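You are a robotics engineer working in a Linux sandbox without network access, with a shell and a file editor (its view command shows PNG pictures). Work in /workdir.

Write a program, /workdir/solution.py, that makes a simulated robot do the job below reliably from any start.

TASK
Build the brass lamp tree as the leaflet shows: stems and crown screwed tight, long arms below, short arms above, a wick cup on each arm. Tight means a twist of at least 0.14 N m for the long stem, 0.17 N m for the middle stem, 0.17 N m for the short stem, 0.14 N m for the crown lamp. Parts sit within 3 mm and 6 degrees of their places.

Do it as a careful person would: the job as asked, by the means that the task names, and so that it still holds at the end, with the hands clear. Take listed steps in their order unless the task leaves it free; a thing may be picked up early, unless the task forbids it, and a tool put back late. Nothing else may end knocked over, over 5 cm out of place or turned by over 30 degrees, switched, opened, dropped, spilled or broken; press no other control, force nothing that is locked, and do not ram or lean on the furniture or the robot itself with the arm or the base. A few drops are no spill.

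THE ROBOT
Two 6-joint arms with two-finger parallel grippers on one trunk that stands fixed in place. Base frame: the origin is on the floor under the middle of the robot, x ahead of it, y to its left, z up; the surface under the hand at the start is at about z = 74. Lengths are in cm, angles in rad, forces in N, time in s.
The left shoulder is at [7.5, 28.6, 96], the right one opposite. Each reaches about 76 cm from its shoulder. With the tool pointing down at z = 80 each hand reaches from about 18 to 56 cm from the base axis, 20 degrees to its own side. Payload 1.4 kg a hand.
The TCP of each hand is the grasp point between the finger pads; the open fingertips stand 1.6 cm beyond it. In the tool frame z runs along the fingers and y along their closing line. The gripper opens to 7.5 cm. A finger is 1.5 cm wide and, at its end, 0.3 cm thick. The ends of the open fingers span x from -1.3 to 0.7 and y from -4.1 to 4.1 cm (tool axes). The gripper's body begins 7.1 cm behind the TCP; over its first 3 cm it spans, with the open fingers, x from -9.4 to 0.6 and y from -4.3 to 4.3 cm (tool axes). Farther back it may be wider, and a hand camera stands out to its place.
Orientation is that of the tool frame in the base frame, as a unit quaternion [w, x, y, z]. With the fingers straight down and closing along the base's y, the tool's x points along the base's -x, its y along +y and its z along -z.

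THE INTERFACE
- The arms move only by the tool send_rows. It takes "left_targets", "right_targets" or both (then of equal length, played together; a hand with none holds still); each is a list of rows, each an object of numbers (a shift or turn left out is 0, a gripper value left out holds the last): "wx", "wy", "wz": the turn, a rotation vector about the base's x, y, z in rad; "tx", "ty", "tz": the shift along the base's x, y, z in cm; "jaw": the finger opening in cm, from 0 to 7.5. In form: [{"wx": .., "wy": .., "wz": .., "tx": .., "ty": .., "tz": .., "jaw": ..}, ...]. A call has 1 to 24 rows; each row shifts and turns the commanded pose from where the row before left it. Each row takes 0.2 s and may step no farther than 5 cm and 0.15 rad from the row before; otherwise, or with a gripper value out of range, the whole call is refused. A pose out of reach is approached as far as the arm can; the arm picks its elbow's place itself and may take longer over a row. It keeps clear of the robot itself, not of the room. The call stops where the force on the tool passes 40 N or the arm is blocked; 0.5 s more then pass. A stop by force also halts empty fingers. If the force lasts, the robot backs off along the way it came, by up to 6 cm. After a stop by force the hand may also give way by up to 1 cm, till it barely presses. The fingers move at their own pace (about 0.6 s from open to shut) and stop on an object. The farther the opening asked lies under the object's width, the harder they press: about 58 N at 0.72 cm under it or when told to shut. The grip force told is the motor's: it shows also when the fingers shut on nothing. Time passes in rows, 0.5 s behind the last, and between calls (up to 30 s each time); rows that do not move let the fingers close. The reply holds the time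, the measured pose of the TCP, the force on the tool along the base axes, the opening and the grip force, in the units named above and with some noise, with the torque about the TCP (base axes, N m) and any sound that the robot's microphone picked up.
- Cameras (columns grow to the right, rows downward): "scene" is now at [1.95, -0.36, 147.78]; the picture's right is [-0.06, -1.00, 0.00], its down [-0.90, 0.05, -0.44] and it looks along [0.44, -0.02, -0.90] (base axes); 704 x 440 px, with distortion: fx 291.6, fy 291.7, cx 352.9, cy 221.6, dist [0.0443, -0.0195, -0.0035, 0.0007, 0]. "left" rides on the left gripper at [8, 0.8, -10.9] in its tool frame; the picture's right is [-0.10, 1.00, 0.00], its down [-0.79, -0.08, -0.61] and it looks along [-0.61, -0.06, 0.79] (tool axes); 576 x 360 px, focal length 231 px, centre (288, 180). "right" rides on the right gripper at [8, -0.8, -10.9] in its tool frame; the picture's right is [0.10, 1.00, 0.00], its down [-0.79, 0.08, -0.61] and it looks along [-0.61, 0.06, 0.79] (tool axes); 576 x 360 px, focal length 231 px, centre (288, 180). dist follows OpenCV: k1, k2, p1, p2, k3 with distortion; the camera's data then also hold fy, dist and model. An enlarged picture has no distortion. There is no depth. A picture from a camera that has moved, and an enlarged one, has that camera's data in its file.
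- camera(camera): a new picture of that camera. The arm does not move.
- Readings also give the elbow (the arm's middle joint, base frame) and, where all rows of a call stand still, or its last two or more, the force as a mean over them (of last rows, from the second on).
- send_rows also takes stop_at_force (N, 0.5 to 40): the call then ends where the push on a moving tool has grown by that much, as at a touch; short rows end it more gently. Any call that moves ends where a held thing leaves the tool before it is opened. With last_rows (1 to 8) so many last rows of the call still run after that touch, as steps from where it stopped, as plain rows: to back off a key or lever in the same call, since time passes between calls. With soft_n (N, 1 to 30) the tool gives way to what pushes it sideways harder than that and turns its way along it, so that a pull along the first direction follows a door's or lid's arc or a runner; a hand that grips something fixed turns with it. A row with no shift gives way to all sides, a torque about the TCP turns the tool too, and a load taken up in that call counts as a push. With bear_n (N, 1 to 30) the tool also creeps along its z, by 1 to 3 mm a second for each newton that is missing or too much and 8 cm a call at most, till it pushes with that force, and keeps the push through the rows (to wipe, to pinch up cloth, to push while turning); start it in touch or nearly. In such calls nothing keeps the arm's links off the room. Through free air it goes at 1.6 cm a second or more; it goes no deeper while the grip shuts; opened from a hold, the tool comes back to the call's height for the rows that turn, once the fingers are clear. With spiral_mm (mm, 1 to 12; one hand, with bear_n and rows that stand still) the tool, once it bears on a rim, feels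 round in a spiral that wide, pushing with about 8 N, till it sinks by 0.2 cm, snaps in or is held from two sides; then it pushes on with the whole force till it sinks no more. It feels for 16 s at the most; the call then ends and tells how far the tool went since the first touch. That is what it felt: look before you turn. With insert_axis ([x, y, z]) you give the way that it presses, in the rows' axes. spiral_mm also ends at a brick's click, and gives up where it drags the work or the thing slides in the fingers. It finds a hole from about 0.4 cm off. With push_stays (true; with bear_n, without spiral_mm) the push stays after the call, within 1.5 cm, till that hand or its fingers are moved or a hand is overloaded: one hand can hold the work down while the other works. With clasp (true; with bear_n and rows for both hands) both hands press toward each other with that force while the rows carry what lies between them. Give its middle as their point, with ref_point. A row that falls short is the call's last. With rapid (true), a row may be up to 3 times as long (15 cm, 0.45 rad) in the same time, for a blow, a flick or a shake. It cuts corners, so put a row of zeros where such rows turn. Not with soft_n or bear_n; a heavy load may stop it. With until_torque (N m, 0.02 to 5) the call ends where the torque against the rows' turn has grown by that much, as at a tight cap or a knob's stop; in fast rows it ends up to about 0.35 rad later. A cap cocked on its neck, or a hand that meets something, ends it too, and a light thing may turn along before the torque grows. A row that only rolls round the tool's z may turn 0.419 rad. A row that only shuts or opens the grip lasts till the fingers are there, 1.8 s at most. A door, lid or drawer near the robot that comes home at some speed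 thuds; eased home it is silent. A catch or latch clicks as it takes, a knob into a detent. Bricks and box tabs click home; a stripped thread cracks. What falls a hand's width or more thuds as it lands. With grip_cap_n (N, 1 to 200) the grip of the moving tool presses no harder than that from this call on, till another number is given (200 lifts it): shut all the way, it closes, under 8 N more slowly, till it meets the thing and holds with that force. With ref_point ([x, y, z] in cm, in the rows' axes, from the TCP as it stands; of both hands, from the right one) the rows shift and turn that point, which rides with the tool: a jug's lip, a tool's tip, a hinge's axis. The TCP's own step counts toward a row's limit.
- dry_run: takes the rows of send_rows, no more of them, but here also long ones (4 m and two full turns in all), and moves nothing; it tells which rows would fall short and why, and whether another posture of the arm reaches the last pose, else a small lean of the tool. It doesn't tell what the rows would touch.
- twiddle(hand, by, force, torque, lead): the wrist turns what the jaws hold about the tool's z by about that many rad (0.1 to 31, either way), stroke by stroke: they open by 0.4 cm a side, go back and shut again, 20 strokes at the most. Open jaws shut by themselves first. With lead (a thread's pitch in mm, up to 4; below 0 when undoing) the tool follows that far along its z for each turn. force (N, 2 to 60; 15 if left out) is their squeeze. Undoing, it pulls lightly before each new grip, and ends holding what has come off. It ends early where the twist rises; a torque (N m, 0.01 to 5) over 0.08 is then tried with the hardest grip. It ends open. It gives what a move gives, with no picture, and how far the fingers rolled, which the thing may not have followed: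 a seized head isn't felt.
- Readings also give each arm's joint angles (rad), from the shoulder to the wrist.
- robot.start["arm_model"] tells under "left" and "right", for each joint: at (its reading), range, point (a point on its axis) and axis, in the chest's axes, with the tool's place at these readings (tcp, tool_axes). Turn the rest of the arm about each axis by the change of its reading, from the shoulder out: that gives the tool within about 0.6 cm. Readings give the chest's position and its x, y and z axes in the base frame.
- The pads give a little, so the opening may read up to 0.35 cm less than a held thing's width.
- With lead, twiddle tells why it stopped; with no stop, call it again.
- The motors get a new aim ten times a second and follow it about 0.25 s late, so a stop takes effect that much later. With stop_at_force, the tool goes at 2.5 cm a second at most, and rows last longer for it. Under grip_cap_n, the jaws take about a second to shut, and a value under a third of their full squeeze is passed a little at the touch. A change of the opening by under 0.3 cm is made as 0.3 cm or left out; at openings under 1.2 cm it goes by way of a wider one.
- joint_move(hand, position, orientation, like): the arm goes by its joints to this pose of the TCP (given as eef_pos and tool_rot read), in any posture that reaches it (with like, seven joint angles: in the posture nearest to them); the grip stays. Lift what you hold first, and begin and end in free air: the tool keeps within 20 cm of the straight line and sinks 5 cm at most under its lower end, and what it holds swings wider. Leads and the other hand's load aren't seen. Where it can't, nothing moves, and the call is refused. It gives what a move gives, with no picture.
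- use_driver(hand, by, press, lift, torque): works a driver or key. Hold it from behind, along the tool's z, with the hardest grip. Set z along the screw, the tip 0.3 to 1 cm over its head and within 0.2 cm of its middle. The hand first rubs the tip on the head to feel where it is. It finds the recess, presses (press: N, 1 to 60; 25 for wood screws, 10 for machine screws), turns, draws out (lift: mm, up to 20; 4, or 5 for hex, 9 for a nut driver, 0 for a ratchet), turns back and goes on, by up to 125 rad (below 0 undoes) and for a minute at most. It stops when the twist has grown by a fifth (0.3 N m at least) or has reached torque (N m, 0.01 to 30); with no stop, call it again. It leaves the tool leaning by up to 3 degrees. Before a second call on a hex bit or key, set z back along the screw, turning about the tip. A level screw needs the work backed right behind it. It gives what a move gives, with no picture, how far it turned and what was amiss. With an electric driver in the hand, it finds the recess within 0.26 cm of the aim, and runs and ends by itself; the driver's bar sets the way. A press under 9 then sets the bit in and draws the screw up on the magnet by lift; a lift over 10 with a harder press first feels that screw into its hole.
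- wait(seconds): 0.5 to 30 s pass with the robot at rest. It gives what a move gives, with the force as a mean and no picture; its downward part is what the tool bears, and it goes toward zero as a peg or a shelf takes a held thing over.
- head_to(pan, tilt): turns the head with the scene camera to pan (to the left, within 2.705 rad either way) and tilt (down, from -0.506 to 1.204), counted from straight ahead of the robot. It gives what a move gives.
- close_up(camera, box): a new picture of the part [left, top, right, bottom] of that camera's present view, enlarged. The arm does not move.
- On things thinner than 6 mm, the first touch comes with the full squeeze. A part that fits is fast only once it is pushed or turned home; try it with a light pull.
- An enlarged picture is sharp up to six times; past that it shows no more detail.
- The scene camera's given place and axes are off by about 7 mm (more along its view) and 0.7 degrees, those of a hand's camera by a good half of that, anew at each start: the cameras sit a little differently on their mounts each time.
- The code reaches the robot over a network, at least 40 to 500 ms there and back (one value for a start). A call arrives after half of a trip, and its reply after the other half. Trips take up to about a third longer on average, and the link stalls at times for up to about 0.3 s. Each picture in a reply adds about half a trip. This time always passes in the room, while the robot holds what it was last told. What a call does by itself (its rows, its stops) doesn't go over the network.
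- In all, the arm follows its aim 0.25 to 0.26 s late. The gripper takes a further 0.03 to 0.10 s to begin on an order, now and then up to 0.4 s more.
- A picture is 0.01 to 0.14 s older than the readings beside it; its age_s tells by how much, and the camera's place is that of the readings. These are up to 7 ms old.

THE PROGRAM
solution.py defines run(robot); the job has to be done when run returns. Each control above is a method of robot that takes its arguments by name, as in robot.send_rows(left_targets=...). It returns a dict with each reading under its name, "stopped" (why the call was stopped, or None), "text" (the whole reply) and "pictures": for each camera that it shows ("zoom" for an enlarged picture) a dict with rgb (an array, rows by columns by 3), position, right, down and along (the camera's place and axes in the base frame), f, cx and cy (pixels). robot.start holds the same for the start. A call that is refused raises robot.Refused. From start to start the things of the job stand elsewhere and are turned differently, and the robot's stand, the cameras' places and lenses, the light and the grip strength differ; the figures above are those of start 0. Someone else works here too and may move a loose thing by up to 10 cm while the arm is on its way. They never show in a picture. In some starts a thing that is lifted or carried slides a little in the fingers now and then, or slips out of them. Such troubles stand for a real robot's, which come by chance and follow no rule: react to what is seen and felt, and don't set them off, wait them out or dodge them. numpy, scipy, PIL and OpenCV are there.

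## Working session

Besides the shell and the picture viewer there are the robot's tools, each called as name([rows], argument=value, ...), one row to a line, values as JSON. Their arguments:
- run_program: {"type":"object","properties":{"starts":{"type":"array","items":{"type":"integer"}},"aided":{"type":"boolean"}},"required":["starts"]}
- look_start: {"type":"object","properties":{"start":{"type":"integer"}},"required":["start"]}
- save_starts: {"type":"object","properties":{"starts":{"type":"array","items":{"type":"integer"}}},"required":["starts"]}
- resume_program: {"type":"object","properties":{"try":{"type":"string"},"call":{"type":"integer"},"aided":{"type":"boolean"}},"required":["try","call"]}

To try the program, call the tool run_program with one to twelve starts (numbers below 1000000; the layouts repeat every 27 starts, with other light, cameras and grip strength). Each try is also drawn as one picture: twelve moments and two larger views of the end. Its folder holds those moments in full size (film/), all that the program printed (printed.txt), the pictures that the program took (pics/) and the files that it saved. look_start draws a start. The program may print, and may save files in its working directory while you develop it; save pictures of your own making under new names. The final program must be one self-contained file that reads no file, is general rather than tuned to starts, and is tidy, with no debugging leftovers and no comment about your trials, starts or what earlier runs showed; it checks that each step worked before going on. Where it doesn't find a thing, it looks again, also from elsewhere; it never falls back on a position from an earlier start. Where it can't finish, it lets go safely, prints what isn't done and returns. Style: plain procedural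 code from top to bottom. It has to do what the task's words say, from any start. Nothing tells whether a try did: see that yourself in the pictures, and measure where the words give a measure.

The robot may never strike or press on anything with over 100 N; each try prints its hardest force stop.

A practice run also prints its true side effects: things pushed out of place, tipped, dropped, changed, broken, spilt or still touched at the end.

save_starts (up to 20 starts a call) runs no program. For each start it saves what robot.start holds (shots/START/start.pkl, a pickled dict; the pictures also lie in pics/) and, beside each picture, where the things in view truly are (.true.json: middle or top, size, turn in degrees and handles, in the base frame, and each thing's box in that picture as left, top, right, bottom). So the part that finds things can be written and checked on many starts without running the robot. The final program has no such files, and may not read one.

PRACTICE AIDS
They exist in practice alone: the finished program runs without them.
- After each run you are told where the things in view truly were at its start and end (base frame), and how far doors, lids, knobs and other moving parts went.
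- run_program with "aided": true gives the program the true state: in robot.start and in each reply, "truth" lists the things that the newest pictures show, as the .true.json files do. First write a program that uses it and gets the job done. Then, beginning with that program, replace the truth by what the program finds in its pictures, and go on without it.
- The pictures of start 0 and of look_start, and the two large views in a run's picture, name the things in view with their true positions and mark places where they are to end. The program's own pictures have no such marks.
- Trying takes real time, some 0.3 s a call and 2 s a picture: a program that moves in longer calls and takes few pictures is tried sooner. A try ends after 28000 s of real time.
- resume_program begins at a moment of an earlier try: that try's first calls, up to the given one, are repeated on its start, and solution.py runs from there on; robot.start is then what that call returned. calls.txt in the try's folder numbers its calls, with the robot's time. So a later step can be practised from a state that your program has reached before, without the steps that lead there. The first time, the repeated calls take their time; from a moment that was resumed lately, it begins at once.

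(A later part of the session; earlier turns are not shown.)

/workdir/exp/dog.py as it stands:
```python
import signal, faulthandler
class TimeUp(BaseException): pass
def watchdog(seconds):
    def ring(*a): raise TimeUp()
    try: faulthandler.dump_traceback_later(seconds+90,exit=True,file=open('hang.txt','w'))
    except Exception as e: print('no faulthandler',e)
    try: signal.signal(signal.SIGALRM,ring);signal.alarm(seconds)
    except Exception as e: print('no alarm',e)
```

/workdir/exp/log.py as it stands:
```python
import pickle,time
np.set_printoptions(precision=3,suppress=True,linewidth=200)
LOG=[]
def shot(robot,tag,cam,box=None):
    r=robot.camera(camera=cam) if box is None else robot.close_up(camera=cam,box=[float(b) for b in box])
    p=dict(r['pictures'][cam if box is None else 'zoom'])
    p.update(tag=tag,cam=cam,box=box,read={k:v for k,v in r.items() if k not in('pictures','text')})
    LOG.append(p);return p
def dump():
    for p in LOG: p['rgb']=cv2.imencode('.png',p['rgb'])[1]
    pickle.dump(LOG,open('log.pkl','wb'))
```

```bash
cd /workdir && cat src/70_plan* src/75_setup*
```

```text
# ---------------------------------------------------------------- planning grasps and paths
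# A grasp is the tool's pose in a thing's frame. Costs count a further pick and set-down as 1.

STAND_OFF, STROKE_STEP = 3.8, 0.05
BODY = {"T": np.eye(4), "shape": make_shape([block((-10, 16.3), (-43, 43), (60, 88), 20), block((-10, 7), (-10, 10), (60, 160), 20)])}
HOLDS = {"long stem": {6.17: 0.1, 3.2: 0, 8.2: 0.7}, "middle stem": {5.17: 0.1, 2.85: 0, 7.2: 0.7},
         "short stem": {3.37: 0, 4.3: 0.7}, "four-slot hub": {1.2: 0}, "three-slot hub": {1.2: 0},
         "crown": {2.8: 0}, "cup": {2.59: 0}, "foot": {3.75: 0}}
ARM_HOLDS = {"long arm": ((0.7, 0.95), (1.3, 1.15), (1.9, 1.2), (2.6, 1.0), (3.5, 0.45)),
             "short arm": ((0.6, 1.0), (1.2, 1.28), (1.7, 1.1), (2.3, 0.6))}


def grasps_round(holds, shallowest):
    """Poses of the tool that have these holds somewhere on the pads, mostly near the tips."""
    deeper = np.maximum(RANDOM.uniform(-0.3, 0.8, len(holds)), 0)
    return holds @ shift(RANDOM.uniform(-0.3, 0.3, len(holds)) + 0.4 * deeper, 0, deeper - shallowest)


def sound_grasps(shape, grasps, reach, costs, slack=0.3):
    """Centres grasps on what lies within reach between the pads; nothing wider by slack may lie at their edges."""
    x, y, z = np.moveaxis(apply(inverse(grasps), surface(shape)).astype(np.float32), -1, 0)
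    inside = np.minimum(np.minimum(0.62 - x, 1.55 - z), 0.76 * (x + 1.9 - 0.85 * z))
    one, two = (np.where((inside > 0.22) & (abs(y) < reach), side * y, -9).max(1) for side in (1, -1))
    beyond = np.maximum(y - one[:, None], -y - two[:, None])
    grazed = np.any((inside > -0.15) & (beyond > slack) & (beyond < 1.4), 1)
    sound = ~grazed & (one + two > 0.45) & (one + two < 5.9) & (z.min(1) > -6.3)
    return (grasps @ shift(0, (one - two) / 2, 0))[sound], (one + two)[sound], (costs + 0 * one)[sound]


def pin_grasps(kind, count):
    """Slanting grasps of an arm's pin with just a corner of the pads, so that they will do while it lies flat."""
    flips, leans = RANDOM.choice((-1, 1), (2, count)), RANDOM.uniform(0.6, 1.2, count)
    corner = shift(flips[0] * RANDOM.uniform(0.38, 0.5, count), 0, RANDOM.uniform(1.5, 2, count))
    return (shift(ARM_REACH[kind], 0, 0) @ turn(2, flips[1] * np.pi / 2) @ corner @ turn(1, np.pi - flips[0] * leans)
            @ shift(0.55 * flips[0], 0, -1.52))


def edge_grasps(kind, count):
    """Grasps that come at an arm's face and close on its edges."""
    spots, sides = np.split(RANDOM.choice(SHAPES[kind]["solids"][0]["edges"], count)[:, :6], 2, 1)
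    along = RANDOM.normal(0, 0.15, count) + np.pi * np.arange(count) - np.arctan2(sides[:, 2], sides[:, 0])
    return grasps_round(pose(at=spots * [1, 0, 1]) @ turn(1, along) @ turn(0, RANDOM.choice((-1, 1), count) * np.pi / 2)
                        @ turn(1, RANDOM.normal(0, 0.35, count)), 1.5)


def grasps_of(kind):
    """Many grasps of a kind, their widths and costs. An arm is held by its faces, or else by its pin or its edges."""
    shape, count = SHAPES[kind], 400
    if "grasps" not in shape:
        all_round, flips = turn(1, np.linspace(0, 2 * np.pi, count)), turn(2, np.pi * np.arange(count))
        families = [(grasps_round(shift(x, 0, z) @ flips @ all_round, 1.2), 0.3, 0.15 * max(x - 2, 0))
                    for x, z in ARM_HOLDS.get(kind, ())]
        for _ in range(3 * (kind in ARM_HOLDS)):
            pin = shift(ARM_REACH[kind], 0, 1.5) @ turn(2, np.arange(count)) @ turn(1, RANDOM.uniform(1.9, 4.4, count))
            families += [(pin_grasps(kind, count), 0.4, 0.4), (grasps_round(pin, 1.3), 0.4, 0.5)]
            families += [(edge_grasps(kind, count), reach, 0.6, 0.13) for reach in (1.1, 1.2, 1.7, 9)]
        for z, cost in list(HOLDS.get(kind, {}).items()) * 3:
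            radius, askew = norm(skin(shape)[abs(skin(shape)[:, 2] - z) < 0.3, :2]).max(), RANDOM.uniform(-0.7, 0.7, count)
            families.append((grasps_round(shift(0, 0, z) @ all_round, 1.2), radius + 0.1, cost))
            if kind != "foot":
                families.append((grasps_round(shift(0, 0, z) @ turn(0, askew) @ all_round, 1.2), radius + 0.5,
                                 cost + 0.1 + 2 * abs(askew), 0.3 if "stem" in kind else 0.05))
        shape["grasps"] = [np.concatenate(column) for column in zip(*(sound_grasps(shape, *f) for f in families))]
    return shape["grasps"]


def grasps_for(thing, count=2500):
    """Some grasps of a thing as it lies, their widths and costs. The fingers had best close along a level line."""
    chosen = RANDOM.integers(len(grasps_of(thing["kind"])[0]), size=count)
    grasps, widths, costs = (column[chosen] for column in grasps_of(thing["kind"]))
    if thing["kind"] in ARM_HOLDS:
        return grasps, widths, costs
    spins = turn(2, np.arange(0, 2 * np.pi, 0.01))
    spins = RANDOM.choice(spins[abs((placed(thing) @ spins)[:, 2, 1]) < RANDOM.uniform(0.2, 0.6, len(spins))], count)
    return spins @ grasps, widths, costs


def obstacles(world, but=None):
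    return without(world["boards"] + world["loose"] + world["tree"] + world["fixtures"] + [BODY], but)


def gaps(balls, frames, limit, floor=TABLE):
    """For each set of balls, its least gap to the table and the frames, up to a limit."""
    centres, radii = balls[..., :3].reshape(-1, 3), 1.1 * balls[..., 3].ravel()
    bottoms = centres[:, 2] - radii
    gap = np.minimum(bottoms - floor, limit)
    for frame in frames:
        T, box = placed(frame), frame["shape"]["box"]
        centre, half = apply(T, box.mean(0)), abs(T[:3, :3]) @ (box[1] - box[0]) / 2 + limit
        i = np.flatnonzero(bottoms < centre[2] + half[2])
        for axis in (1, 0):
            i = i[abs(centres[i, axis] - centre[axis]) < half[axis] + radii[i]]
        if len(i):
            gap[i] = np.minimum(gap[i], shape_distance(frame["shape"], apply(inverse(T), centres[i])) - radii[i])
    return gap.reshape(balls.shape[:-1]).min(-1)


def body_balls(hand, q, jaw):
    return np.concatenate([carry_balls(forward(hand["base"], q), gripper_balls(jaw)), arm_balls(hand["base"], q)], -2)


def reach_costs(hand, T):
    """How awkward it is for the arm to come down to each tool pose; infinite if it can't."""
    q = joints_for(hand["base"], T)
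    above_table = np.all(T[:, 2, :3] @ OUTMOST[:, :3].T + T[:, 2, 3:] > TABLE + 1.1 * OUTMOST[:, 3], 1)
    room = joint_room(hand, q) * above_table
    i = np.flatnonzero(room > 0.04)
    room[i] = np.minimum(room[i], joint_room(hand, joints_for(hand["base"], moved(T[i], STAND_OFF * UP))))
    cost = 2 * np.maximum(0.2 - room, 0) + np.interp(q[:, 2], (0.3, 1, 1.3), (4, 0.05, 0)) + 0.2 * (1 + T[:, 2, 2])
    return np.where(room > 0.04, cost + 0.6 * np.maximum(abs(T[:, 2, 1]) - 0.15, 0), np.inf)


def tightness(gap):
    return np.where(gap > 0, 0.1 / (abs(gap) + 0.11) - 0.09, np.inf)


def work_costs(hand, T, widths, frames, costs, enough=60):
    """Adds to costs what it takes to grip or let go at each tool pose, the likeliest first, until enough will do."""
    costs = costs + reach_costs(hand, T)
    order = np.argsort(costs + RANDOM.uniform(0, 0.15, len(T)))[:min(np.isfinite(costs).sum(), 3000)]
    result = np.full(len(T), np.inf)
    for first in range(0, len(order), 150):
        i = order[first:first + 150]
        gap = np.full(len(i), 1.0)
        for height in np.linspace(0, STAND_OFF, 3):
            q = joints_for(hand["base"], moved(T[i], height * UP))
            gap = np.minimum(gap, gaps(body_balls(hand, q, opening_for(widths[i])), frames, 1.0))
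            i, gap = i[gap > 0], gap[gap > 0]
            if not len(i):
                break
        result[i] = costs[i] + tightness(gap)
        if np.isfinite(result).sum() >= enough:
            break
    return result


def opening_for(width):
    return np.minimum(width + 1.3, WIDE_OPEN)


def ways_to_take(world, hand, thing, care, also=()):
    """The grasps by which a hand can take a thing where it lies, their widths and costs."""
    found = []
    for count in (3000, 15000) + (40000,) * 5:
        grasps, widths, costs = grasps_for(thing, count)
        T = placed(thing) @ grasps
        costs = (1 + care) * costs + RANDOM.uniform(0, thing["troubles"], count) + 0.3 * np.maximum(-T[:, 2, 0], 0)
        costs = work_costs(hand, T, widths, obstacles(world, thing) + list(also), costs, 300)
        found.append([column[np.isfinite(costs)] for column in (grasps, widths, costs)])
        out_of_reach = norm((middle(thing) - hand["base"][:3, 3])[:2]) > 78
        if sum(len(f[0]) for f in found) > 15 or out_of_reach or count > 3000 and (also or thing["kind"] in ARM_HOLDS):
            break
    return [np.concatenate(column) for column in zip(*found)]


def plan_carry(world, hand, thing, goals, goal_costs=0.0, care=0):
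    """The cheapest way for a hand to take a thing to one of the goals; with care, a firm grasp counts for more."""
    frames, (grasps, widths, taking) = obstacles(world, thing), ways_to_take(world, hand, thing, care)
    if not len(grasps) or not len(goals):
        return {"cost": np.inf}
    g, k = np.divmod(RANDOM.permutation(len(grasps) * len(goals))[:20000], len(goals))
    costs = work_costs(hand, goals[k] @ grasps[g], widths[g], frames, taking[g] + np.broadcast_to(goal_costs, len(goals))[k])
    best = np.argmin(costs)
    return {"cost": costs[best], "hand": hand, "thing": thing, "grasp": grasps[g[best]], "width": widths[g[best]],
            "goal": goals[k[best]], "choice": k[best]}


def cheapest(plans):
    return min(plans, key=lambda plan: plan["cost"], default={"cost": np.inf})


def plan_path(world, hand, goal, caution):
    """A short path of the joints to a goal that keeps clear of everything, the wider the more caution, or None."""
    frames, start = obstacles(world) + [world["hands"][OTHER[hand["side"]]]], hand["q"]
    load = np.zeros((0, 4))
    if hand["held"]:
        points = apply(hand["held"]["T"], skin(hand["held"]["shape"]))
        load = np.insert(points[::len(points) // 50 + 1], 3, 0.1, 1)

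    def gaps_at(q):
        return gaps(np.concatenate([body_balls(hand, q, hand["jaw"]), carry_balls(forward(hand["base"], q), load)], 1), frames, 3)

    def gaps_needed(q):
        from_ends = norm(forward(hand["base"], q)[:, None, :3, 3] - T[:, :3, 3])
        return np.minimum((end_gaps + 0.2 * caution * from_ends).min(1), 0.6 + 2 * caution)

    ends = np.array([start, goal])
    T, end_gaps = forward(hand["base"], ends), gaps_at(ends)
    end_gaps = np.minimum(end_gaps, (0.4 + 0.4 * caution) * end_gaps) - 0.1
    count = int(25 / caution)
    offsets = np.vstack([[4 * UP, 10 * UP], RANDOM.normal((0, 0, 4), (6, 6, 4), (count, 3))])
    beside = [joints_for(hand["base"], moved(T, offset)) for offset in offsets]
    raised = [ends - [0, up, -inward, 0, 0, 0] for up, inward in ((0.12, 0), (0.3, 0), (0.5, 0.2), (0.7, 0.1), (0.2, -0.4))]
    mixed = np.clip(RANDOM.uniform(0, 1, (3 * count, 1)) + RANDOM.normal(0, 0.25, (3 * count, 6)), 0, 1)
    mixed = start + mixed * (goal - start) + RANDOM.normal(0, 0.12, mixed.shape)
    mixed -= RANDOM.uniform(0, 1, mixed.shape) ** 2 * [0, 0.8, 0.3, 0, 0, 0]
    nodes = np.vstack([*beside, *raised, mixed])
    over_table = forward(hand["base"], nodes)[:, 0, 3] > world["table"][:, 0].min() + 3
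    nodes = nodes[(joint_room(hand, nodes) > 0.02) & (over_table | (hand["held"] is None) | (caution < 1))]
    nodes = np.vstack([ends, nodes[gaps_at(nodes) > gaps_needed(nodes) + 0.2]])
    lengths = cdist(nodes * [2, 2, 1.5, 1, 1, 0.7], nodes * [2, 2, 1.5, 1, 1, 0.7]) + 0.25
    checked = set()
    for _ in range(8 * count):
        before, route = dijkstra(lengths, indices=0, return_predecessors=True)[1], [1]
        if before[1] < 0:
            return None
        while route[0]:
            route.insert(0, before[route[0]])
        for a, b in [edge for edge in zip(route, route[1:]) if edge not in checked]:
            q = np.linspace(nodes[a], nodes[b], int(abs(nodes[b] - nodes[a]).max() / 0.04) + 3)
            if np.any(gaps_at(q) < gaps_needed(q)):
                lengths[a, b] = lengths[b, a] = 0
                lengths[:, [a, b]] *= 1.1
                break
            checked.add((a, b))
        else:
            return list(nodes[route[1:]])
    return None


def rests_of(kind):
    return [turn(1, pitch) @ turn(0, roll) for roll, pitch in np.radians(RESTS[kind])]


def free_spots(world, frames, room):
    """Points of the table, at random, that lie so far from its edge and from the frames."""
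    spots = np.c_[RANDOM.uniform((20, -52), (60, 50), (2000, 2)), np.full(2000, TABLE + 1)]
    edge = np.array([cv2.pointPolygonTest(world["table"], spot[:2].tolist(), True) for spot in spots])
    gap = np.min([shape_distance(f["shape"], apply(inverse(placed(f)), spots)) for f in frames], 0)
    return spots[(gap > room) & (edge > room)]


def spare_places(world, thing, attitude):
    """Poses on the table, well away from the tree's site, in which a thing could be set down in that attitude."""
    shape = thing["shape"]
    spots = free_spots(world, obstacles(world, thing), shape["radius"] + 2)
    x, y, _ = spots[norm(spots[:, :2] - world["site"]) > 16][:200].T
    check(len(x), "no room on the table for the " + thing["kind"])
    offset = np.r_[apply(attitude, shape["middle"])[:2], apply(attitude, skin(shape))[:, 2].min()]
    return shift(x, y, TABLE) @ turn(2, RANDOM.uniform(0, 2 * np.pi, len(x))) @ moved(attitude, -offset)


def plan_move(world, thing, grasps, widths, costs, also=()):
    """The best set-down of a thing that the builder is to take next by one of these grasps, at these costs."""
    builder, goals, later = world["builder"], [], []
    for rest in rests_of(thing["kind"]):
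        places = spare_places(world, thing, rest)
        k, g = RANDOM.integers(len(places), size=20000), RANDOM.integers(len(grasps), size=20000)
        taking = work_costs(builder, places[k] @ grasps[g], widths[g], obstacles(world, thing) + list(also), costs[g], 600)
        goals.append(places)
        later.append(RANDOM.uniform(6, 7, len(places)) - 2 * places[:, 2, 2])
        np.minimum.at(later[-1], k, taking)
    goals = np.vstack(goals)
    later = 1 + np.concatenate(later) + 0.02 * abs(norm((goals - builder["base"])[:, :2, 3]) - 38)
    return cheapest(plan_carry(world, hand, thing, goals, later) for hand in world["hands"].values())


def plan_stroke(hand, part):
    """The longest run of tool poses by which a hand, from above, can turn a part clockwise."""
    grip = apply(placed(part), (0, 0, next(iter(HOLDS[part["kind"]]))))
    x, y, _ = grip - hand["base"][:3, 3]
    angles, best = np.arctan2(y, x) + np.arange(2.3, -2.3, -STROKE_STEP), []
    for lean in (0, 0.1, 0.2, 0.3):
        T = shift(*grip) @ turn(2, angles) @ turn(1, np.pi - lean) @ shift(0, 0, -0.4)
        able = joint_room(hand, joints_for(hand["base"], moved(T, 0.5 * UP))) > 0.07
        run = max(np.split(np.arange(len(T)), np.flatnonzero(~able)), key=len)[1:]
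        best = T[run] if len(run) > len(best) + 4 else best
    check(len(best) > 20, "the hand can't turn the " + part["kind"])
    return best


# ---------------------------------------------------------------- getting about

def travel(world, hand, q, jaw=None):
    """Takes an arm to these joint angles round everything in its way; the other arm makes room if need be."""
    jaw = hand["jaw"] if jaw is None else jaw
    if abs(q - hand["q"]).max() < 0.05 and abs(jaw - hand["jaw"]) < 0.3:
        return
    other, path = world["hands"][OTHER[hand["side"]]], None
    if gaps(body_balls(hand, q, jaw), [other], 6, floor=0) > 5:
        path = plan_path(world, hand, q, 1)
    if not path and abs(q - PARKED[hand["side"]]).max() > 0:
        travel(world, other, PARKED[other["side"]])
    for caution in (1, 0.6, 0.3, 0.15):
        path = path or plan_path(world, hand, q, caution)
        if not path: say('NOPATH', caution)  # DEV
    check(path, "no free way for the " + hand["side"] + " arm")
    hand.update(bias=hand["bias"] / 3, friction=hand["friction"] / 2)
    follow(hand, path, free=False, after=[jaw] if abs(jaw - hand["jaw"]) > 0.3 else [])


def travel_to(world, hand, T, jaw=None):
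    travel(world, hand, joints_for(hand["base"], T), jaw)


def viewpoint(world, hand, target, distance, steepness, heading=None, needed=True):
    """Joint angles at which a hand's camera looks at a point from about that far, that steeply and that way."""
    count = 1500
    headings = RANDOM.uniform(0, 2 * np.pi, count)
    farther, steeper, rolls = RANDOM.normal(0, 0.25, (3, count)) * [[0.6], [1], [3]]
    cameras = (shift(*target) @ turn(2, headings - np.pi / 2) @ turn(0, -np.pi / 2 - steepness - steeper)
               @ shift(0, 0, -distance * (1 + abs(farther))) @ turn(2, rolls) @ turn(0, -0.25))
    q = joints_for(hand["base"], cameras @ inverse(hand["camera"]["T"]))
    costs = abs(farther) + abs(steeper) + 0.1 * abs(rolls) + (0 if heading is None else 0.5 * abs(wrap(headings - heading)))
    q = q[np.argsort(costs)]
    q = q[joint_room(hand, q) > 0.06][:100]
    q = q[gaps(body_balls(hand, q, WIDE_OPEN), obstacles(world), 4) > 3] if len(q) else q
    check(len(q) or not needed, "the " + hand["side"] + " camera can't get a view")
    return q[0] if len(q) else None


def calibrate(world, view):
    """Lets each hand's camera look at the table from several sides, to learn the errors of the arms and cameras."""
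    things = np.array([middle(thing) for thing in world["boards"] + world["loose"]])
    sightings = {side: [] for side in SIDE}
    for side, hand in world["hands"].items():
        for roll, out, across, height in ((0, 36, 20, 96), (1.2, 42, 26, 88), (0, 48, 2, 88), (-1.2, 34, 8, 90), (0, 30, 34, 88),
                                          (0.6, 38, 12, 92), (-0.6, 40, 20, 90), (0, 34, 0, 94)):
            at = np.array([out, across * SIDE[side], height])
            target = things[np.argsort(norm(things - at - [8, 0, 0]))[:5]].mean(0)
            T = shift(*at) @ turn(2, roll * SIDE[side]) @ turn(1, np.pi)
            lean = rotvec(swing((T @ hand["camera"]["T"])[:3, 2], target - (T @ hand["camera"]["T"])[:3, 3]))
            q = joints_for(hand["base"], nudged(T, np.r_[0, 0, 0, 0.5 * lean - [0, 0.01 * (out - 25), 0]]))
            if len(sightings[side]) < 5 and joint_room(hand, q) > 0.03:
                travel(world, hand, q)
                sightings[side] += filter(None, [sighting(world, hand)])
                learn_errors(hand, [(t["read"], t["T"], t["covariance"]) for t in sightings[side]])
        travel(world, hand, PARKED[side])
        check(len(sightings[side]) >= 2, "the " + side + " camera does not see the parts")
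    adjust_all(world, view, sightings["left"] + sightings["right"])
    for side, hand in world["hands"].items():
        learn_errors(hand, [(t["read"], t["T"], t["covariance"]) for t in sightings[side]])


def get_ready(world):
    """Parks the arms, and gets to know the table and the robot's own errors."""
    for side, hand in world["hands"].items():
        if "table" in world:
            travel(world, hand, PARKED[side])
        else:
            follow(hand, [PARKED[side]], free=False, before=[WIDE_OPEN])
            find_mount(world, hand)
    world["robot"].head_to(pan=0, tilt=1.0)
    lens = world["robot"].camera(camera="scene")["pictures"]["scene"]
    axes = Rotation.from_matrix(np.c_[lens["right"], lens["down"], lens["along"]]).as_matrix()
    world.update(scene={"T": pose(axes, lens["position"]), "name": "scene", "lens": lens}, loose=[])
    view = first_survey(world)
    note_table(world, view)
    calibrate(world, view)
    note_table(world, view)
```

```bash
cd /workdir && cat src/80_skills* src/85_recover*
```

```text
# ---------------------------------------------------------------- handling things

FULL_GRIP, CROWN_GRIP = 200, 30
PITCH, THREAD, UNSCREWED = 0.125, 0.5, 0.8


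def reparent(frame, parent):
    frame.update(T=placed(frame) if parent is None else inverse(placed(parent)) @ placed(frame), parent=parent)


def pick(world, plan):
    """Grips a loose thing as planned and lifts it."""
    hand, thing, grasp, name = plan["hand"], plan["thing"], plan["grasp"], "the " + plan["thing"]["kind"]
    say('PICK', name, hand['side'], middle(thing).round(1), 'up %.2f w %.2f lean %.0f cost %.2f' % (thing['T'][2, 2], plan['width'], np.degrees(np.arccos(-(thing['T'] @ grasp)[2, 2])), plan['cost']))  # DEV
    reset_base(hand)
    world["in work"] = thing
    travel_to(world, hand, moved(thing["T"] @ grasp, STAND_OFF * UP), opening_for(plan["width"]))
    check(look_at(world, hand, thing), name + " is not where it was")
    home_in(hand, moved(thing["T"] @ grasp, 2.8 * UP), within=(0.3, 0.3, 0.8), turned_within=0.03)
    check(look_at(world, hand, thing), name + " is not before the fingers")
    glide(hand, moved(thing["T"] @ grasp, 0.1 * UP))
    home_in(hand, thing["T"] @ grasp, (0, 0, 1), (0.15, 0.15, 0.13), 0.02)
    set_jaws(hand, 0, grip_cap_n=FULL_GRIP)
    say('  jaw', hand['jaw'])  # DEV
    check(max(0.25, plan["width"] - 1) < hand["jaw"] < plan["width"] + 0.3, "the fingers missed " + name)
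    world["loose"] = without(world["loose"], thing)
    thing.update(T=inverse(grasp), parent=hand)
    hand["held"] = thing
    above = moved(hand["T"], 3.5 * UP)
    glide(hand, above)
    home_in(hand, above, within=(2, 2, 1), turned_within=0.1)
    check(look_at(world, hand, thing), name + " slipped")


def let_go(hand):
    """Opens the fingers and lifts them. Returns the thing that they held."""
    thing, hand["held"] = hand["held"], None
    reparent(thing, None)
    set_jaws(hand, opening_for(hand["jaw"]))
    glide(hand, moved(hand["T"], STAND_OFF * UP))
    return thing


def set_down(world, hand, goal):
    """Stands the held thing on the table in that pose; by feel, if the camera can't make it out."""
    thing = hand["held"]
    say('SET DOWN', goal[:3, 3].round(1), 'up %.2f' % goal[2, 2])  # DEV
    travel_to(world, hand, moved(goal, STAND_OFF * UP) @ inverse(thing["T"]))
    seen, T = look_at(world, hand, thing), goal @ inverse(thing["T"])
    if seen:
        glide(hand, moved(T, 0.7 * UP))
        home_in(hand, moved(T, 0.5 * UP), within=(0.5, 0.5, 0.3))
    touch = {} if seen else {"stop_at_force": 12, "may_stop": True}
    glide(hand, moved(hand["T"], (T[2, 3] - hand["T"][2, 3] - 0.4) * UP), free=False, carrying=False, **touch)
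    world["loose"].append(let_go(hand))
    thing["T"] = moved(thing["T"], (TABLE - points_of(thing)[:, 2].min()) * UP)
    check(look_at(world, hand, thing), "the " + thing["kind"] + " did not stay as it was set down")


def move_aside(world, thing):
    grasps, widths, costs = grasps_for(make_thing(thing["kind"], np.eye(4)))
    plan = plan_move(world, thing, grasps, widths, costs + 1 + grasps[:, 2, 2], [world["tree room"]])
    check(plan["cost"] < np.inf, "no grasp reaches the " + thing["kind"])
    pick(world, plan)
    set_down(world, plan["hand"], plan["goal"])


def fetch(world, things, parts):
    """Gets one of the things into the builder's hand by a grasp that suits one of the parts, and returns that part.

    If need be, it is set down on the way, by either hand.
    """
    builder, kind = world["builder"], parts[0]["kind"]
    turns = turn(2, np.linspace(0, 2 * np.pi, 1 if kind in ARM_REACH else SLOTS.get(kind, 24), endpoint=False))
    goals = np.vstack([placed(part["parent"]) @ part["seat"] @ turns for part in parts])
    grasps, widths, costs = grasps_for(make_thing(kind, np.eye(4)), 6000)
    costs = work_costs(builder, RANDOM.choice(goals, len(grasps)) @ grasps, widths, world["tree"], 2 * costs, 3000)
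    check(np.isfinite(costs).any(), "no grasp suits the place of the " + kind)
    ready = [a[np.isfinite(costs)] for a in (grasps, widths, costs)]
    for _ in range(6):
        plan = direct = cheapest(plan_carry(world, builder, thing, goals, care=1) for thing in things)
        if direct["cost"] > costs.min() + 1.2:
            plan = cheapest([direct] + [plan_move(world, thing, *ready) for thing in things])
        if plan["cost"] == np.inf:
            around = sorted(without(world["loose"], things[0]), key=lambda other: norm(middle(other) - middle(things[0])))
            check(around and norm(middle(around[0]) - middle(things[0])) < 14, "no grasp reaches the " + kind)
            move_aside(world, around[0])
            continue
        pick(world, plan)
        if plan is direct:
            part = parts[plan["choice"] // len(turns)]
            part["seat"] = part["seat"] @ turns[plan["choice"] % len(turns)]
            return part
        set_down(world, plan["hand"], plan["goal"])
        things = [plan["thing"]]
    check(False, "the " + kind + " does not come to hand")


def insert(world, hand, part):
    """Lowers the held thing onto the seat of a part, or onto the start of its thread."""
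    thing, kind = hand["held"], part["kind"]
    rise = TAB if kind in ARM_REACH else STUD + HUB_HEIGHT * (kind in SLOTS)
    tip = shift(0, 0, -TAB * (kind in ARM_REACH))
    depth, leeway = 0.4 if kind in TWISTS else rise, 0.045 if kind in ARM_REACH else 0.09

    def mouth():
        return placed(part["parent"]) @ part["seat"] @ shift(0, 0, rise) @ tip

    def tool_at(x, y, z):
        return mouth() @ shift(x, y, z) @ inverse(thing["T"] @ tip)

    def tip_place():
        return (inverse(mouth()) @ placed(thing) @ tip)[:3, 3]

    def by_shoulder(q, up):
        return q + [0, up / jacobian_at(hand["base"], q, (thing["T"] @ tip)[:3, 3])[2, 1], 0, 0, 0, 0]

    def tell(text): say(' ', text, (10 * tip_place()).round(1), (1e3 * difference(placed(thing) @ tip, mouth())[3:]).round(0), brief(hand))  # DEV
    say('INSERT', kind, 'lean %.0f' % np.degrees(np.arccos(-tool_at(0, 0, 0)[2, 2])))  # DEV
    travel_to(world, hand, tool_at(0, 0, 1.8))
    check(watch(world, hand, thing, GRIP_PLAY, part), "the " + kind + " slipped")
    home_in(hand, tool_at(0, 0, 0.9), (thing["T"] @ tip)[:3, 3], (0.3, 0.3, 0.4), 0.02)
    for aside in 0.08 * np.array([(0, 0), (0, 0), (0, 1), (0, -1), (1, 0), (-1, 0)]):
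        for k in range(3):
            over = forward(hand["base"], by_shoulder(joints_for(hand["base"], tool_at(*aside, 0)), np.clip(tip_place()[2], 0.35, 0.55)))
            if k and norm(((over - hand["T"]) @ thing["T"] @ tip)[:2, 3]) < 1.25 * leeway:
                break
            home_in(hand, over, (thing["T"] @ tip)[:3, 3], (leeway, leeway, 0.17))
            if k < 2:
                check(watch(world, hand, thing, GRIP_PLAY, part), "the " + kind + " slipped")
        tell('over')  # DEV
        follow(hand, [by_shoulder(hand["q"], -0.7 - tip_place()[2])], 0.06, free=False)
        tell('down')  # DEV
        if tip_place()[2] < -0.25:
            break
        follow(hand, [by_shoulder(hand["q"], 0.6)], 0.2, free=False)
    check(tip_place()[2] < -0.25, "the " + kind + " does not go in")
    for push in (0.4, 1.2, 2.4):
        glide(hand, tool_at(0, 0, -depth - push), 0.15, free=False, carrying=False)
        tell('pushed')  # DEV
        if tip_place()[2] < 0.1 - depth:
            break


def is_seated(world, part, highest=0.2):
    """Whether the cameras show a part upright on its seat, or at most so high above it; None if they don't show it."""
    if not watch(world, world["builder"], part, ((0.1, 0.1, 0.3), 0.05), part):
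        return None
    off = inverse(part["seat"]) @ part["T"]
    say('SEAT', part['kind'], (10 * off[:3, 3]).round(1), (1e3 * rotvec(off[:3, :3])).round(0))  # DEV
    return bool(norm(off[:2, 3]) < 0.25 and -0.3 < off[2, 3] < highest and angle_between(off[:3, 2], UP) < 0.09)


def mount(world, part):
    """Puts the thing in the builder's hand in as a part of the tree, and sees that it sits there."""
    hand, kind = world["builder"], part["kind"]
    travel(world, world["helper"], world["lookout"], WIDE_OPEN)
    insert(world, hand, part)
    part["T"] = inverse(placed(part["parent"])) @ placed(hand["held"])
    world["tree"].append(part)
    let_go(hand)
    check(is_seated(world, part, UNSCREWED if kind in TWISTS else 0.2), "the " + kind + " does not sit in its place")


def screw_down(world, part):
    """Turns a part home in long strokes, and at last bit by bit, until the twist has grown well beyond the one asked for."""
    hand, kind = world["builder"], part["kind"]
    width, grip = (5.6, CROWN_GRIP) if kind == "crown" else (2.16, FULL_GRIP)
    wide = min(width + 2.5, WIDE_OPEN)
    travel(world, world["helper"], world["lookout"], WIDE_OPEN)
    travel_to(world, hand, moved(plan_stroke(hand, part)[0], 2.8 * UP), wide)
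    check(is_seated(world, part, UNSCREWED), "the " + kind + " is not on its thread")
    stroke, height = plan_stroke(hand, part), (inverse(part["seat"]) @ part["T"])[2, 3]
    home_in(hand, moved(stroke[0], 2 * UP), within=(0.4, 0.4, 1), turned_within=0.03)
    glide(hand, stroke[0])
    twists, sunk, at = [0], 0, 0
    for _ in range(80):
        easy_steps = int((min(height, THREAD) - 0.05 - sunk) / PITCH * 2 * np.pi / STROKE_STEP)
        end = min(at + max(easy_steps, 2 if twists[-1] > 0.08 else 6), len(stroke) - 1)
        depths = np.minimum(sunk + (np.arange(len(stroke)) - at) * STROKE_STEP / (2 * np.pi) * PITCH, height)
        q = joints_for(hand["base"], moved(stroke, -(depths + 0.1)[:, None] * UP))
        follow(hand, list(q[end:at:-4][::-1]), 1.5, free=False, before=[0] * (at == 0), may_stop=True, grip_cap_n=grip)
        check(abs(hand["jaw"] - width) < 0.5, "the fingers missed the " + kind)
        twist = hand["reply"][hand["side"] + "_wrist_torque"][2]
        world["free twists"] += [twist] * (easy_steps > 11)
        twists.append(twist - np.median(world["free twists"]))
        say('  stroke', at, end, '%.2f' % sunk, hand['jaw'], twist, lagof(hand)[5], true_of(world, middle(part), ('foot', 'hub', kind)) if twists[-1] > .08 else '')  # DEV
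        tight = min(twists[-2:]) > 1.3 * TWISTS[kind]
        if tight:
            break
        sunk, at = depths[end], end
        if end > len(stroke) - 3:
            follow(hand, list(q[:end:6][::-1]), 2.3, free=False, before=[wide])
            at = 0
    set_jaws(hand, wide)
    glide(hand, moved(hand["T"], 3 * UP))
    part["T"] = part["seat"]
    check(tight, "the " + kind + " does not get tight")


# ---------------------------------------------------------------- looking again

TREE_ROOM = turned((11.2, 0), (11.2, 16), (8.5, 16.5), (8.5, 23.2), (3, 23.5), (3, 28.5))


def put_away(world, hand):
    """Sets the held thing down on a free spot: as it rests best, or else as it is held."""
    thing = hand["held"]
    rests = np.vstack([spare_places(world, thing, rest) for rest in rests_of(thing["kind"]) * 5])
    rests = rests @ turn(2, RANDOM.uniform(0, 2 * np.pi, len(rests)) * (thing["kind"] not in ARM_REACH))
    goals = np.vstack([rests, spare_places(world, thing, placed(thing))])
    costs = 0.02 * norm((goals - placed(thing))[:, :3, 3]) - 0.5 * goals[:, 2, 2] + 3 * (np.arange(len(goals)) >= len(rests))
    costs = work_costs(hand, goals @ inverse(thing["T"]), np.full(len(goals), hand["jaw"]), obstacles(world), costs)
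    check(costs.min() < np.inf, "no place to set down the " + thing["kind"])
    set_down(world, hand, goals[np.argmin(costs)])


def clear_hands(world):
    """Lifts the hands off whatever they touch, empties them and parks them."""
    hands = sorted(world["hands"].values(), key=lambda hand: hand["held"] is None)
    for hand in hands:
        take_readings(hand, world["robot"].wait(seconds=0.5))
        hand["held"] = hand["held"] if hand["jaw"] > 0.2 else None
        if not hand["held"] and hand["jaw"] < WIDE_OPEN - 0.3:
            set_jaws(hand, opening_for(hand["jaw"]))
        q = joints_for(hand["base"], shift(0, 0, np.arange(5)) @ hand["T"])
        gap = gaps(body_balls(hand, q, hand["jaw"]), obstacles(world), 2)
        rising = np.cumprod((gap > min(gap[0], 0.3) - 0.1) & (joint_room(hand, q) > 0)) > 0
        if rising[1] and (hand["held"] or gap[0] < 2):
            follow(hand, list(q[rising][1:]), 0.3, free=False, may_stop=True)
    for hand in hands:
        if hand["held"]:
            put_away(world, hand)
        travel(world, hand, PARKED[hand["side"]], WIDE_OPEN)
        restate_aim(hand)
        reset_base(hand)


def is_gone(views, frame, others):
    """Whether the views show a frame's place, but not its shape there."""
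    given = frame["T"]
    shares, counts, _ = fit([(view, frame) for view in views], [belief(frame, 0.1, 0.02)], others, (0.2, 0.1, 0.05))
    frame["T"] = given
    if match(shares, counts) < 0.65: say('  gone?', frame['kind'], middle(frame).round(0), shares.round(2), counts)  # DEV
    return counts.sum() > 30 and match(shares, counts) < (0.5 if frame["kind"] in KIT else 0.25)


def trunk_of(world):
    return [part for part in world["tree"] if part["kind"] not in ("cup", *ARM_REACH)]


def find_foot(world, view):
    """Measures anew where the tree stands, for it may slide on the table."""
    foot, trunk, others = world["tree"][0], trunk_of(world), frames_in(world)
    given, tries = foot["T"], []
    for slide in [np.zeros(3)] + likely_shifts(view, trunk, others, 11):
        foot["T"] = moved(given, slide)
        settle(view, foot, [])
        tries.append((refit(view, trunk, foot, (0.3, 0.3, 0.001), 1e-4, others, 1.5) - 0.01 * norm(slide), foot["T"]))
    foot["T"] = max(tries, key=lambda t: t[0])[1]
    say('FOOT', np.round([t[0] for t in tries], 2), (10 * difference(foot['T'], given)[:3]).round(1))  # DEV


def turn_to_arms(view, hub, arms, others):
    """Turns a hub about its axis until the arms in it lie on the view's edges."""
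    given, tries = hub["T"], []
    period = 2 * np.pi / (len(arms) if len(arms) == SLOTS[hub["kind"]] else 1)
    for angle in wrap(np.arange(0, period, 0.08), period):
        hub["T"] = given @ turn(2, angle)
        shares, counts, _ = fit([(view, arm) for arm in arms], [belief(hub, *SEAT_PLAY[hub["kind"]])], others, (0.25, 0.1))
        tries.append((match(shares, counts), hub["T"]))
        if tries[0][0] > 0.72:
            break
    say('  arms', np.round([t[0] for t in tries], 2))  # DEV
    hub["T"] = max(tries, key=lambda t: t[0])[1]


def find_tree(world):
    """Measures anew how the tree stands and how its hubs are turned, and notes arms and cups that seem to be gone."""
    hand, foot = world["builder"], world["tree"][0]
    reset_base(hand)
    travel(world, hand, viewpoint(world, hand, apply(foot["T"], (0, 0, 16)), 26, 0.9), WIDE_OPEN)
    points, others = apply(foot["T"], skin(TREE_ROOM)[::20]), frames_in(world)
    views = [still_view(world, camera, points) for camera in (world["scene"], hand["camera"])]
    find_foot(world, views[0])
    for view in views:
        refit(view, trunk_of(world), view["camera"], 0.3, 0.002, others, 1.5)
    for hub in (part for part in world["tree"] if part["kind"] in SLOTS):
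        arms = [part for part in world["tree"] if part["parent"] is hub and part["done"]]
        if arms:
            turn_to_arms(views[0], hub, arms, others)
        else:
            turn_to_slots(views, hub, others)
        fit([(view, part) for view in views for part in [hub] + arms], [belief(hub, *SEAT_PLAY[hub["kind"]])], others, (0.1, 0.05))
        say('HUB', hub['kind'], 'yaw %.1f' % np.degrees(np.arctan2(*placed(hub)[1::-1, 0])), true_of(world, middle(hub), (hub['kind'],)))  # DEV
    for part in world["tree"]:
        if part["kind"] in ("cup", *ARM_REACH) and not any(other["parent"] is part for other in world["tree"]):
            part["done"] &= not is_gone(views, part, others)
    for view in views: snap(view, world['tree'], others, 'tree')  # DEV


def examine(world, part):
    """Looks at a doubtful part of the tree, from several sides if need be. One that is out of place counts as loose."""
    hand, seated = world["builder"], None
    travel(world, world["helper"], world["lookout"], WIDE_OPEN)
    for steepness in (0.5, 0.9, 0.3):
        if seated is None:
            travel(world, hand, viewpoint(world, hand, middle(part), 20, steepness), WIDE_OPEN)
            seated = is_seated(world, part, UNSCREWED if part["kind"] in TWISTS else 0.2)
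    if not seated:
        world["tree"] = without(world["tree"], part)
        world["loose"] += [] if seated is None else [make_thing(part["kind"], placed(part))]


def look_closer(world, scene_view, place, guesses):
    """Looks for missing things round a place with a hand's camera, and takes in those that suit both views."""
    hand = min(world["hands"].values(), key=lambda hand: norm(hand["base"][:3, 3] - place))
    q = viewpoint(world, hand, place, 22, 1.3, needed=False)
    if q is None:
        return
    travel(world, hand, q, WIDE_OPEN)
    view = still_view(world, hand["camera"], place[None], 8)
    small = shrunk(view, view["f"] / (8 * project(view, place)[1]))
    region = cv2.circle(np.zeros(small["rgb"].shape[:2], np.uint8), project(small, place)[0].astype(int).tolist(), 80, 1, -1)
    others = world["boards"] + world["loose"] + world["tree"]
    found = find_parts(view, small, region, missing_kinds(world), world["boards"], frames_in(world)[len(world["boards"]):])[0]
    found += [dict(thing) for thing in guesses if norm(middle(thing) - place) < 5]
    for thing in found:
        shares, counts, _ = fit([(view, thing), (scene_view, thing)], [belief(thing, 0.3, 0.05)], others, (0.3, 0.15, 0.08, 0.04))
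        say('  closer', thing['kind'], middle(thing).round(1), '%.2f' % thing['quality'], shares.round(2), counts)  # DEV
        thing["quality"] = match(shares, counts)
    snap(view, found, others, 'closer')  # DEV
    take_in(world, [thing for thing in found if thing["quality"] > 0.55])


def survey(world):
    """Looks over the table again, forgets the things that have moved, and searches for all that are missing."""
    for hand in world["hands"].values():
        travel(world, hand, PARKED[hand["side"]], WIDE_OPEN)
    view, others, troubled = overview(world), frames_in(world), world["in work"]
    small = shrunk(view, view["f"] / 640)
    _, wood, cloth, paper = materials(small["rgb"])
    region = find_table(small, cloth, paper)[2]
    if any(is_gone([view], board, others) for board in world["boards"]):
        world["boards"] = max(find_boards(view, small, wood & region), world["boards"], key=len)
    world["loose"] = [thing for thing in world["loose"] if thing is not troubled and not is_gone([view], thing, others)]
    kept, known = len(world["loose"]), frames_in(world)[len(world["boards"]):]
    found, puzzles = find_parts(view, small, region, missing_kinds(world), world["boards"], known)
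    say('SURVEY', missing_kinds(world), [(t['kind'], middle(t).round(0), round(t['quality'], 2)) for t in found], np.round(puzzles))  # DEV
    snap(view, world['loose'] + found, others, 'survey')  # DEV
    blind_spots = [apply(board["T"], (0, y, 1)) for board in world["boards"] for y in (-7, 7)]
    blind_spots += [foot["T"][:3, 3] + (x, y, 1) for foot in world["tree"][:1] for x, y in ((11, 0), (4, 11), (4, -11))]
    for place in [middle(thing) for thing in found] + puzzles[:4] + blind_spots:
        if missing_kinds(world):
            look_closer(world, view, place, found)
    take_in(world, found)
    for thing in world["loose"][kept:]:
        thing["troubles"] = troubled["troubles"] + 1 if troubled and thing["kind"] == troubled["kind"] else 0


def look_again(world):
    """Finds out how things stand after a step has failed."""
    if world.pop('resumed', 0): return  # DEV
    clear_hands(world)
    if world["tree"]:
        find_foot(world, overview(world))
        find_tree(world)
    for part in [part for part in world["tree"] if not part["done"]]:
        examine(world, part)
    survey(world)
```

```bash
cd /workdir && cat src/90_main* exp/dbg.py build.sh
```

```text
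# ---------------------------------------------------------------- building the tree

ELBOW_ROOM, MOST_TROUBLES = 13, 30


def choose_site(world):
    """Settles which hand builds the tree and where: near its shoulder, with few parts in the way or out of its reach."""
    spots = free_spots(world, world["boards"] + world["fixtures"], 6.8)[:, :2]
    parts = np.array([middle(thing)[:2] for thing in world["loose"] if thing["kind"] != "foot"])
    crowding = np.clip((ELBOW_ROOM + 1 - cdist(spots, parts)), 0, 1).sum(1) + 0.03 * abs(spots[:, 1])
    costs = np.array([crowding + ((norm(spots - base[:2, 3]) - 31) / 4.5) ** 4 + np.sum(norm(parts - base[:2, 3]) > 60)
                      for base in SHOULDERS.values()])
    side, best = np.unravel_index(np.argmin(costs), costs.shape)
    world.update(builder=list(world["hands"].values())[side], site=spots[best])
    helper = world["helper"] = world["hands"][OTHER[world["builder"]["side"]]]
    world["tree room"] = {"T": shift(*world["site"], TABLE), "shape": TREE_ROOM}
    x, y = world["site"] - (38, 20 * SIDE[helper["side"]])
    world["lookout"] = viewpoint(world, helper, (*world["site"], TABLE + 14), max(np.hypot(x, y), 40), 0.3, np.arctan2(y, x))
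    say('SITE', world['builder']['side'], world['site'].round(1), 'D %.1f crowd %.1f cost %.1f' % (norm(world['site'] - world['builder']['base'][:2, 3]), crowding[best], costs.min()), (forward(helper['base'], world['lookout']) @ helper['camera']['T'])[:3, 3].round(0))  # DEV


def stand_foot(world, foot, part):
    """Moves the things that the tree would stand in the way of, and stands the foot on the site."""
    for thing in sorted(without(world["loose"], foot), key=lambda thing: norm(middle(thing)[:2] - world["site"])):
        hands = world["builder"], world["helper"]
        if (norm(middle(thing)[:2] - world["site"]) < ELBOW_ROOM
                or not any(len(ways_to_take(world, hand, thing, 0, [world["tree room"]])[0]) > 5 for hand in hands)):
            if any(len(ways_to_take(world, hand, thing, 0)[0]) for hand in hands):
                move_aside(world, thing)
    goals = shift(*world["site"], TABLE) @ turn(2, np.arange(24) * np.pi / 12)
    plan = cheapest(plan_carry(world, hand, foot, goals) for hand in world["hands"].values())
    if plan["cost"] == np.inf:
        move_aside(world, foot)
        plan = plan_carry(world, world["builder"], foot, goals)
    check(plan["cost"] < np.inf, "no grasp takes the foot to its site")
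    pick(world, plan)
    set_down(world, plan["hand"], plan["goal"])
    part["T"] = shift(*foot["T"][:2, 3], TABLE)
    world.update(loose=without(world["loose"], foot), tree=[part])


def turn_seat(world, hub):
    """Turns the lower hub's slots half away from the builder, and one of the upper hub's midway between two of them."""
    x, y, _ = apply(inverse(placed(hub["parent"])), world["builder"]["base"][:3, 3])
    if hub["kind"] == "three-slot hub":
        x, y, _ = (inverse(placed(hub["parent"])) @ placed(world["tree"][2]))[:3, 0]
    hub["T"] = hub["seat"] = shift(*hub["seat"][:3, 3]) @ turn(2, np.arctan2(y, x) + np.pi / 4)


def due_parts(world):
    """The parts that are not done, in the leaflet's order."""
    return [part for part in world["parts"] if not part["done"]]


def add_part(world):
    """Does the next step of the leaflet. An arm may go into any free slot of its hub; those that lie flat have first choice."""
    begun = [part for part in world["tree"] if not part["done"]]
    part = (begun + due_parts(world))[0]
    kind = part["kind"]
    if not begun:
        things = sorted((thing for thing in world["loose"] if thing["kind"] == kind),
                        key=lambda thing: norm(middle(thing)[:2] - world["site"]) + 100 * thing["troubles"])
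        check(things, "no " + kind + " is to be seen")
        if kind == "foot":
            stand_foot(world, things[0], part)
        elif kind in ARM_REACH:
            on_tree = [thing for thing in things if middle(thing)[2] > TABLE + 9]
            flat = [thing for thing in things if thing["T"][2, 2] < 0.7 and thing["troubles"] < 2]
            part = fetch(world, on_tree or flat or things, [other for other in due_parts(world) if other["kind"] == kind])
            mount(world, part)
        else:
            if kind in SLOTS:
                turn_seat(world, part)
            mount(world, fetch(world, things[:1], [part]))
    if kind in TWISTS:
        screw_down(world, part)
        find_tree(world)
        check(is_seated(world, part), "the " + kind + " is not screwed home")
    part["done"], world["in work"] = True, None


def build_tree(world):
    """Builds as much of the tree as is left, and looks it over."""
    if "site" in world:
        look_again(world)
    else:
        get_ready(world)
        if missing_kinds(world):
            survey(world)
        choose_site(world)
    for _ in due_parts(world):
        save(world, 'w%d' % STATE['n'])  # DEV
        add_part(world)
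    find_tree(world)
    check(not due_parts(world), "a part seems to have left its place")


def run(robot):
    world = {"robot": robot, "hands": {side: make_hand(robot, side) for side in SIDE}, "parts": lamp_tree(),
             "boards": [], "loose": [], "tree": [], "fixtures": [], "in work": None, "free twists": [0.08]}
    world = STATE.get('world', world)  # DEV
    for job, tries in ((build_tree, MOST_TROUBLES), (clear_hands, 4)):
        for _ in range(tries):
            try:
                job(world)
                break
            except (RuntimeError, robot.Refused) as trouble:
                print("Trouble:", trouble)
                say('TROUBLE', trouble); save(world, 't%d' % STATE['n'])  # DEV
    left = [part["kind"] for part in due_parts(world)]
    print("Not done: " + ", ".join(left) if left else "The lamp tree is built.")


import traceback,sys
SHOTS=[];STATE={'n':0,'clock':0}
class Spy:
    def __init__(s,r): s.r=r;s.start=r.start;s.Refused=r.Refused
    def __getattr__(s,n):
        def call(**k):
            out=getattr(s.r,n)(**k);STATE['n']+=1;STATE['clock']=out.get('clock',STATE['clock'])
            if out.get('stopped'): say('STOPPED',n,out['stopped'])
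            t=out.get('text','')
            if 'left_eef_pos' in out: STATE['last']=out
            elif k.get('camera') in SIDE and 'last' in STATE:
                h=k['camera'];P=lambda r:pose(Rotation.from_quat(np.roll(r[h+'_tool_rot'],-1)).as_matrix(),r[h+'_eef_pos']);p=list(out['pictures'].values())[0]
                m=apply(inverse(P(STATE['last'])),np.array(p['position'])+14*np.array(p['along']));STATE.setdefault(h,[]).append(m);d=m-np.median(STATE[h],0)
                if norm(d)>.06: say('  CREEP',h,(10*d).round(1))
            for l in t.split('\n'):
                if 'sound' in l or 'heard' in l or 'out of reach' in l: say('SOUND',l)
            return out
        return call
OUT=open("log.txt","w")
def say(*a): print('[%d %.0fs]'%(STATE['n'],STATE['clock']),*a,flush=True,file=OUT)
def overlay(view,frames,others=(),text=''):
    im=view['rgb'][...,::-1].copy()
    for f in frames:
        e=visible_edges(view,f,others)
        if len(e[0]):
            for p in edge_geometry(view,f,e)[1]: cv2.circle(im,tuple(np.round(p*16).astype(int)),14,(0,0,255),-1,cv2.LINE_AA,4)
    cv2.putText(im,text,(3,18),0,.6,(255,255,255),2);return im
def snap(view,frames=(),others=(),text=''):
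    name='v%04d_%d.jpg'%(view.get('n',STATE['n']),len(SHOTS)%10);SHOTS.append(name);cv2.imwrite(name,overlay(view,frames,others,'%d %s'%(view.get('n',STATE['n']),text)))
_make_view=make_view
def make_view(p,c): return dict(_make_view(p,c),n=STATE['n'])
_refit=refit
def refit(view,frames,free,*a,**k):
    T0=free['T'].copy();s=_refit(view,frames,free,*a,**k);d=difference(free['T'],T0)
    what=free.get('kind') or free.get('side') or 'cam '+free.get('name','')
    say('  refit',what,'%.2f'%s,(d[:3]*10).round(1),(d[3:]*1e3).round(0))
    if sys._getframe(1).f_code.co_name!='watch': snap(view,frames,a[2],'%s %.2f'%(what,s))
    return s
_home_in=home_in
def home_in(hand,goal,point=(0,0,0),*a,**k):
    n=STATE['n'];d0=difference(goal@shift(*point),hand['T']@shift(*point));r=_home_in(hand,goal,point,*a,**k);d=difference(goal@shift(*point),hand['T']@shift(*point))
    say('  home',STATE['n']-n,(d0[:3]*10).round(1),'->',(d[:3]*10).round(1),(d[3:]*1e3).round(0));return r
def save(world,name):
    def strip(w,r):
        w['robot']=r
        for h in w['hands'].values(): h['robot']=r
    r=world['robot'];strip(world,None);pickle.dump((world,STATE['n']),open(name+'.pkl','wb'));strip(world,r);say('SAVED',name)
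def restore(robot,path):
    world,STATE['n']=pickle.load(open(path,'rb'));world['robot']=robot
    for h in world['hands'].values(): h['robot']=robot
    for f in frames_in(world):
        if 'kind' in f: f['shape']=SHAPES[f['kind']]
    STATE['world']=world;return world
def brief(hand):
    r,h=hand['reply'],hand['side'];return 'tcp %s jaw %.2f F %s M %s'%(hand['T'][:3,3].round(2),hand['jaw'],r[h+'_contact_force'],r[h+'_wrist_torque'])
_run=run
def run(robot):
    watchdog(LIMIT)
    try: trial(Spy(robot))
    except Exception as e: traceback.print_exc(file=OUT);print(repr(e)[:100])
    import resource;say('cpu %.0f'%time.process_time(),'mem',resource.getrusage(resource.RUSAGE_SELF).ru_maxrss//1024)
    pickle.dump(MOVES,open('moves.pkl','wb'))
MOVES=[];_follow=follow
def follow(hand,path,pace=1.0,free=True,**k):
    q0=hand['q'];r=_follow(hand,path,pace,free,**k)
    MOVES.append(dict(side=hand['side'],q0=q0,prev=([q0]+list(path))[-2],goal=path[-1],q=hand['q'],lag=joints_for(SHOULDERS[hand['side']],hand['aim'])+hand['offset']-hand['q'],pace=pace,free=free and not r,held=hand['held'] and hand['held']['kind'],n=STATE['n']));return r
def truths(robot,cam,names,box=None):
    r=robot.camera(camera=cam) if box is None else robot.close_up(camera=cam,box=box)
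    return [(t['name'][:9],t.get('centre'),t.get('turn',t.get('yaw')),t.get('tilt')) for t in r.get('truth') or [] if any(n in t['name'] for n in names)]
def extra(r): return [l for l in r['text'].split('\n') if not l.startswith(('left_','right_','chest','head','clock'))]
def true_of(world,point,names):
    c=pixels_in(world['scene'],point);r=world['robot'].close_up(camera='scene',box=[c[0]-56,c[1]-35,c[0]+56,c[1]+35])
    return [(t['name'][:6],t['yaw']) for t in r.get('truth') or [] if any(n in t['name'] for n in names)]
def lagof(hand): return ((joints_for(SHOULDERS[hand['side']],hand['aim'])+hand['offset']-hand['q'])*1e3).round(0)

def resumed(path):
    def go(robot):
        world=restore(robot,'/workdir/runs/'+path+'.pkl');world['resumed']='/w' in path;world['tree room']['shape']=TREE_ROOM
        global make_hand
        make_hand=lambda r,s:None
        _run(robot)
    return go
cd /workdir
if [ -n "$1" ]; then cat src/[0-9]*.py exp/dog.py exp/log.py exp/dbg.py "$@" > solution.py
else cat src/[0-9]*.py | grep -v '# DEV$' | python -c "import sys;print(sys.stdin.read().rstrip())" > solution.py; fi
python -m py_compile solution.py
```

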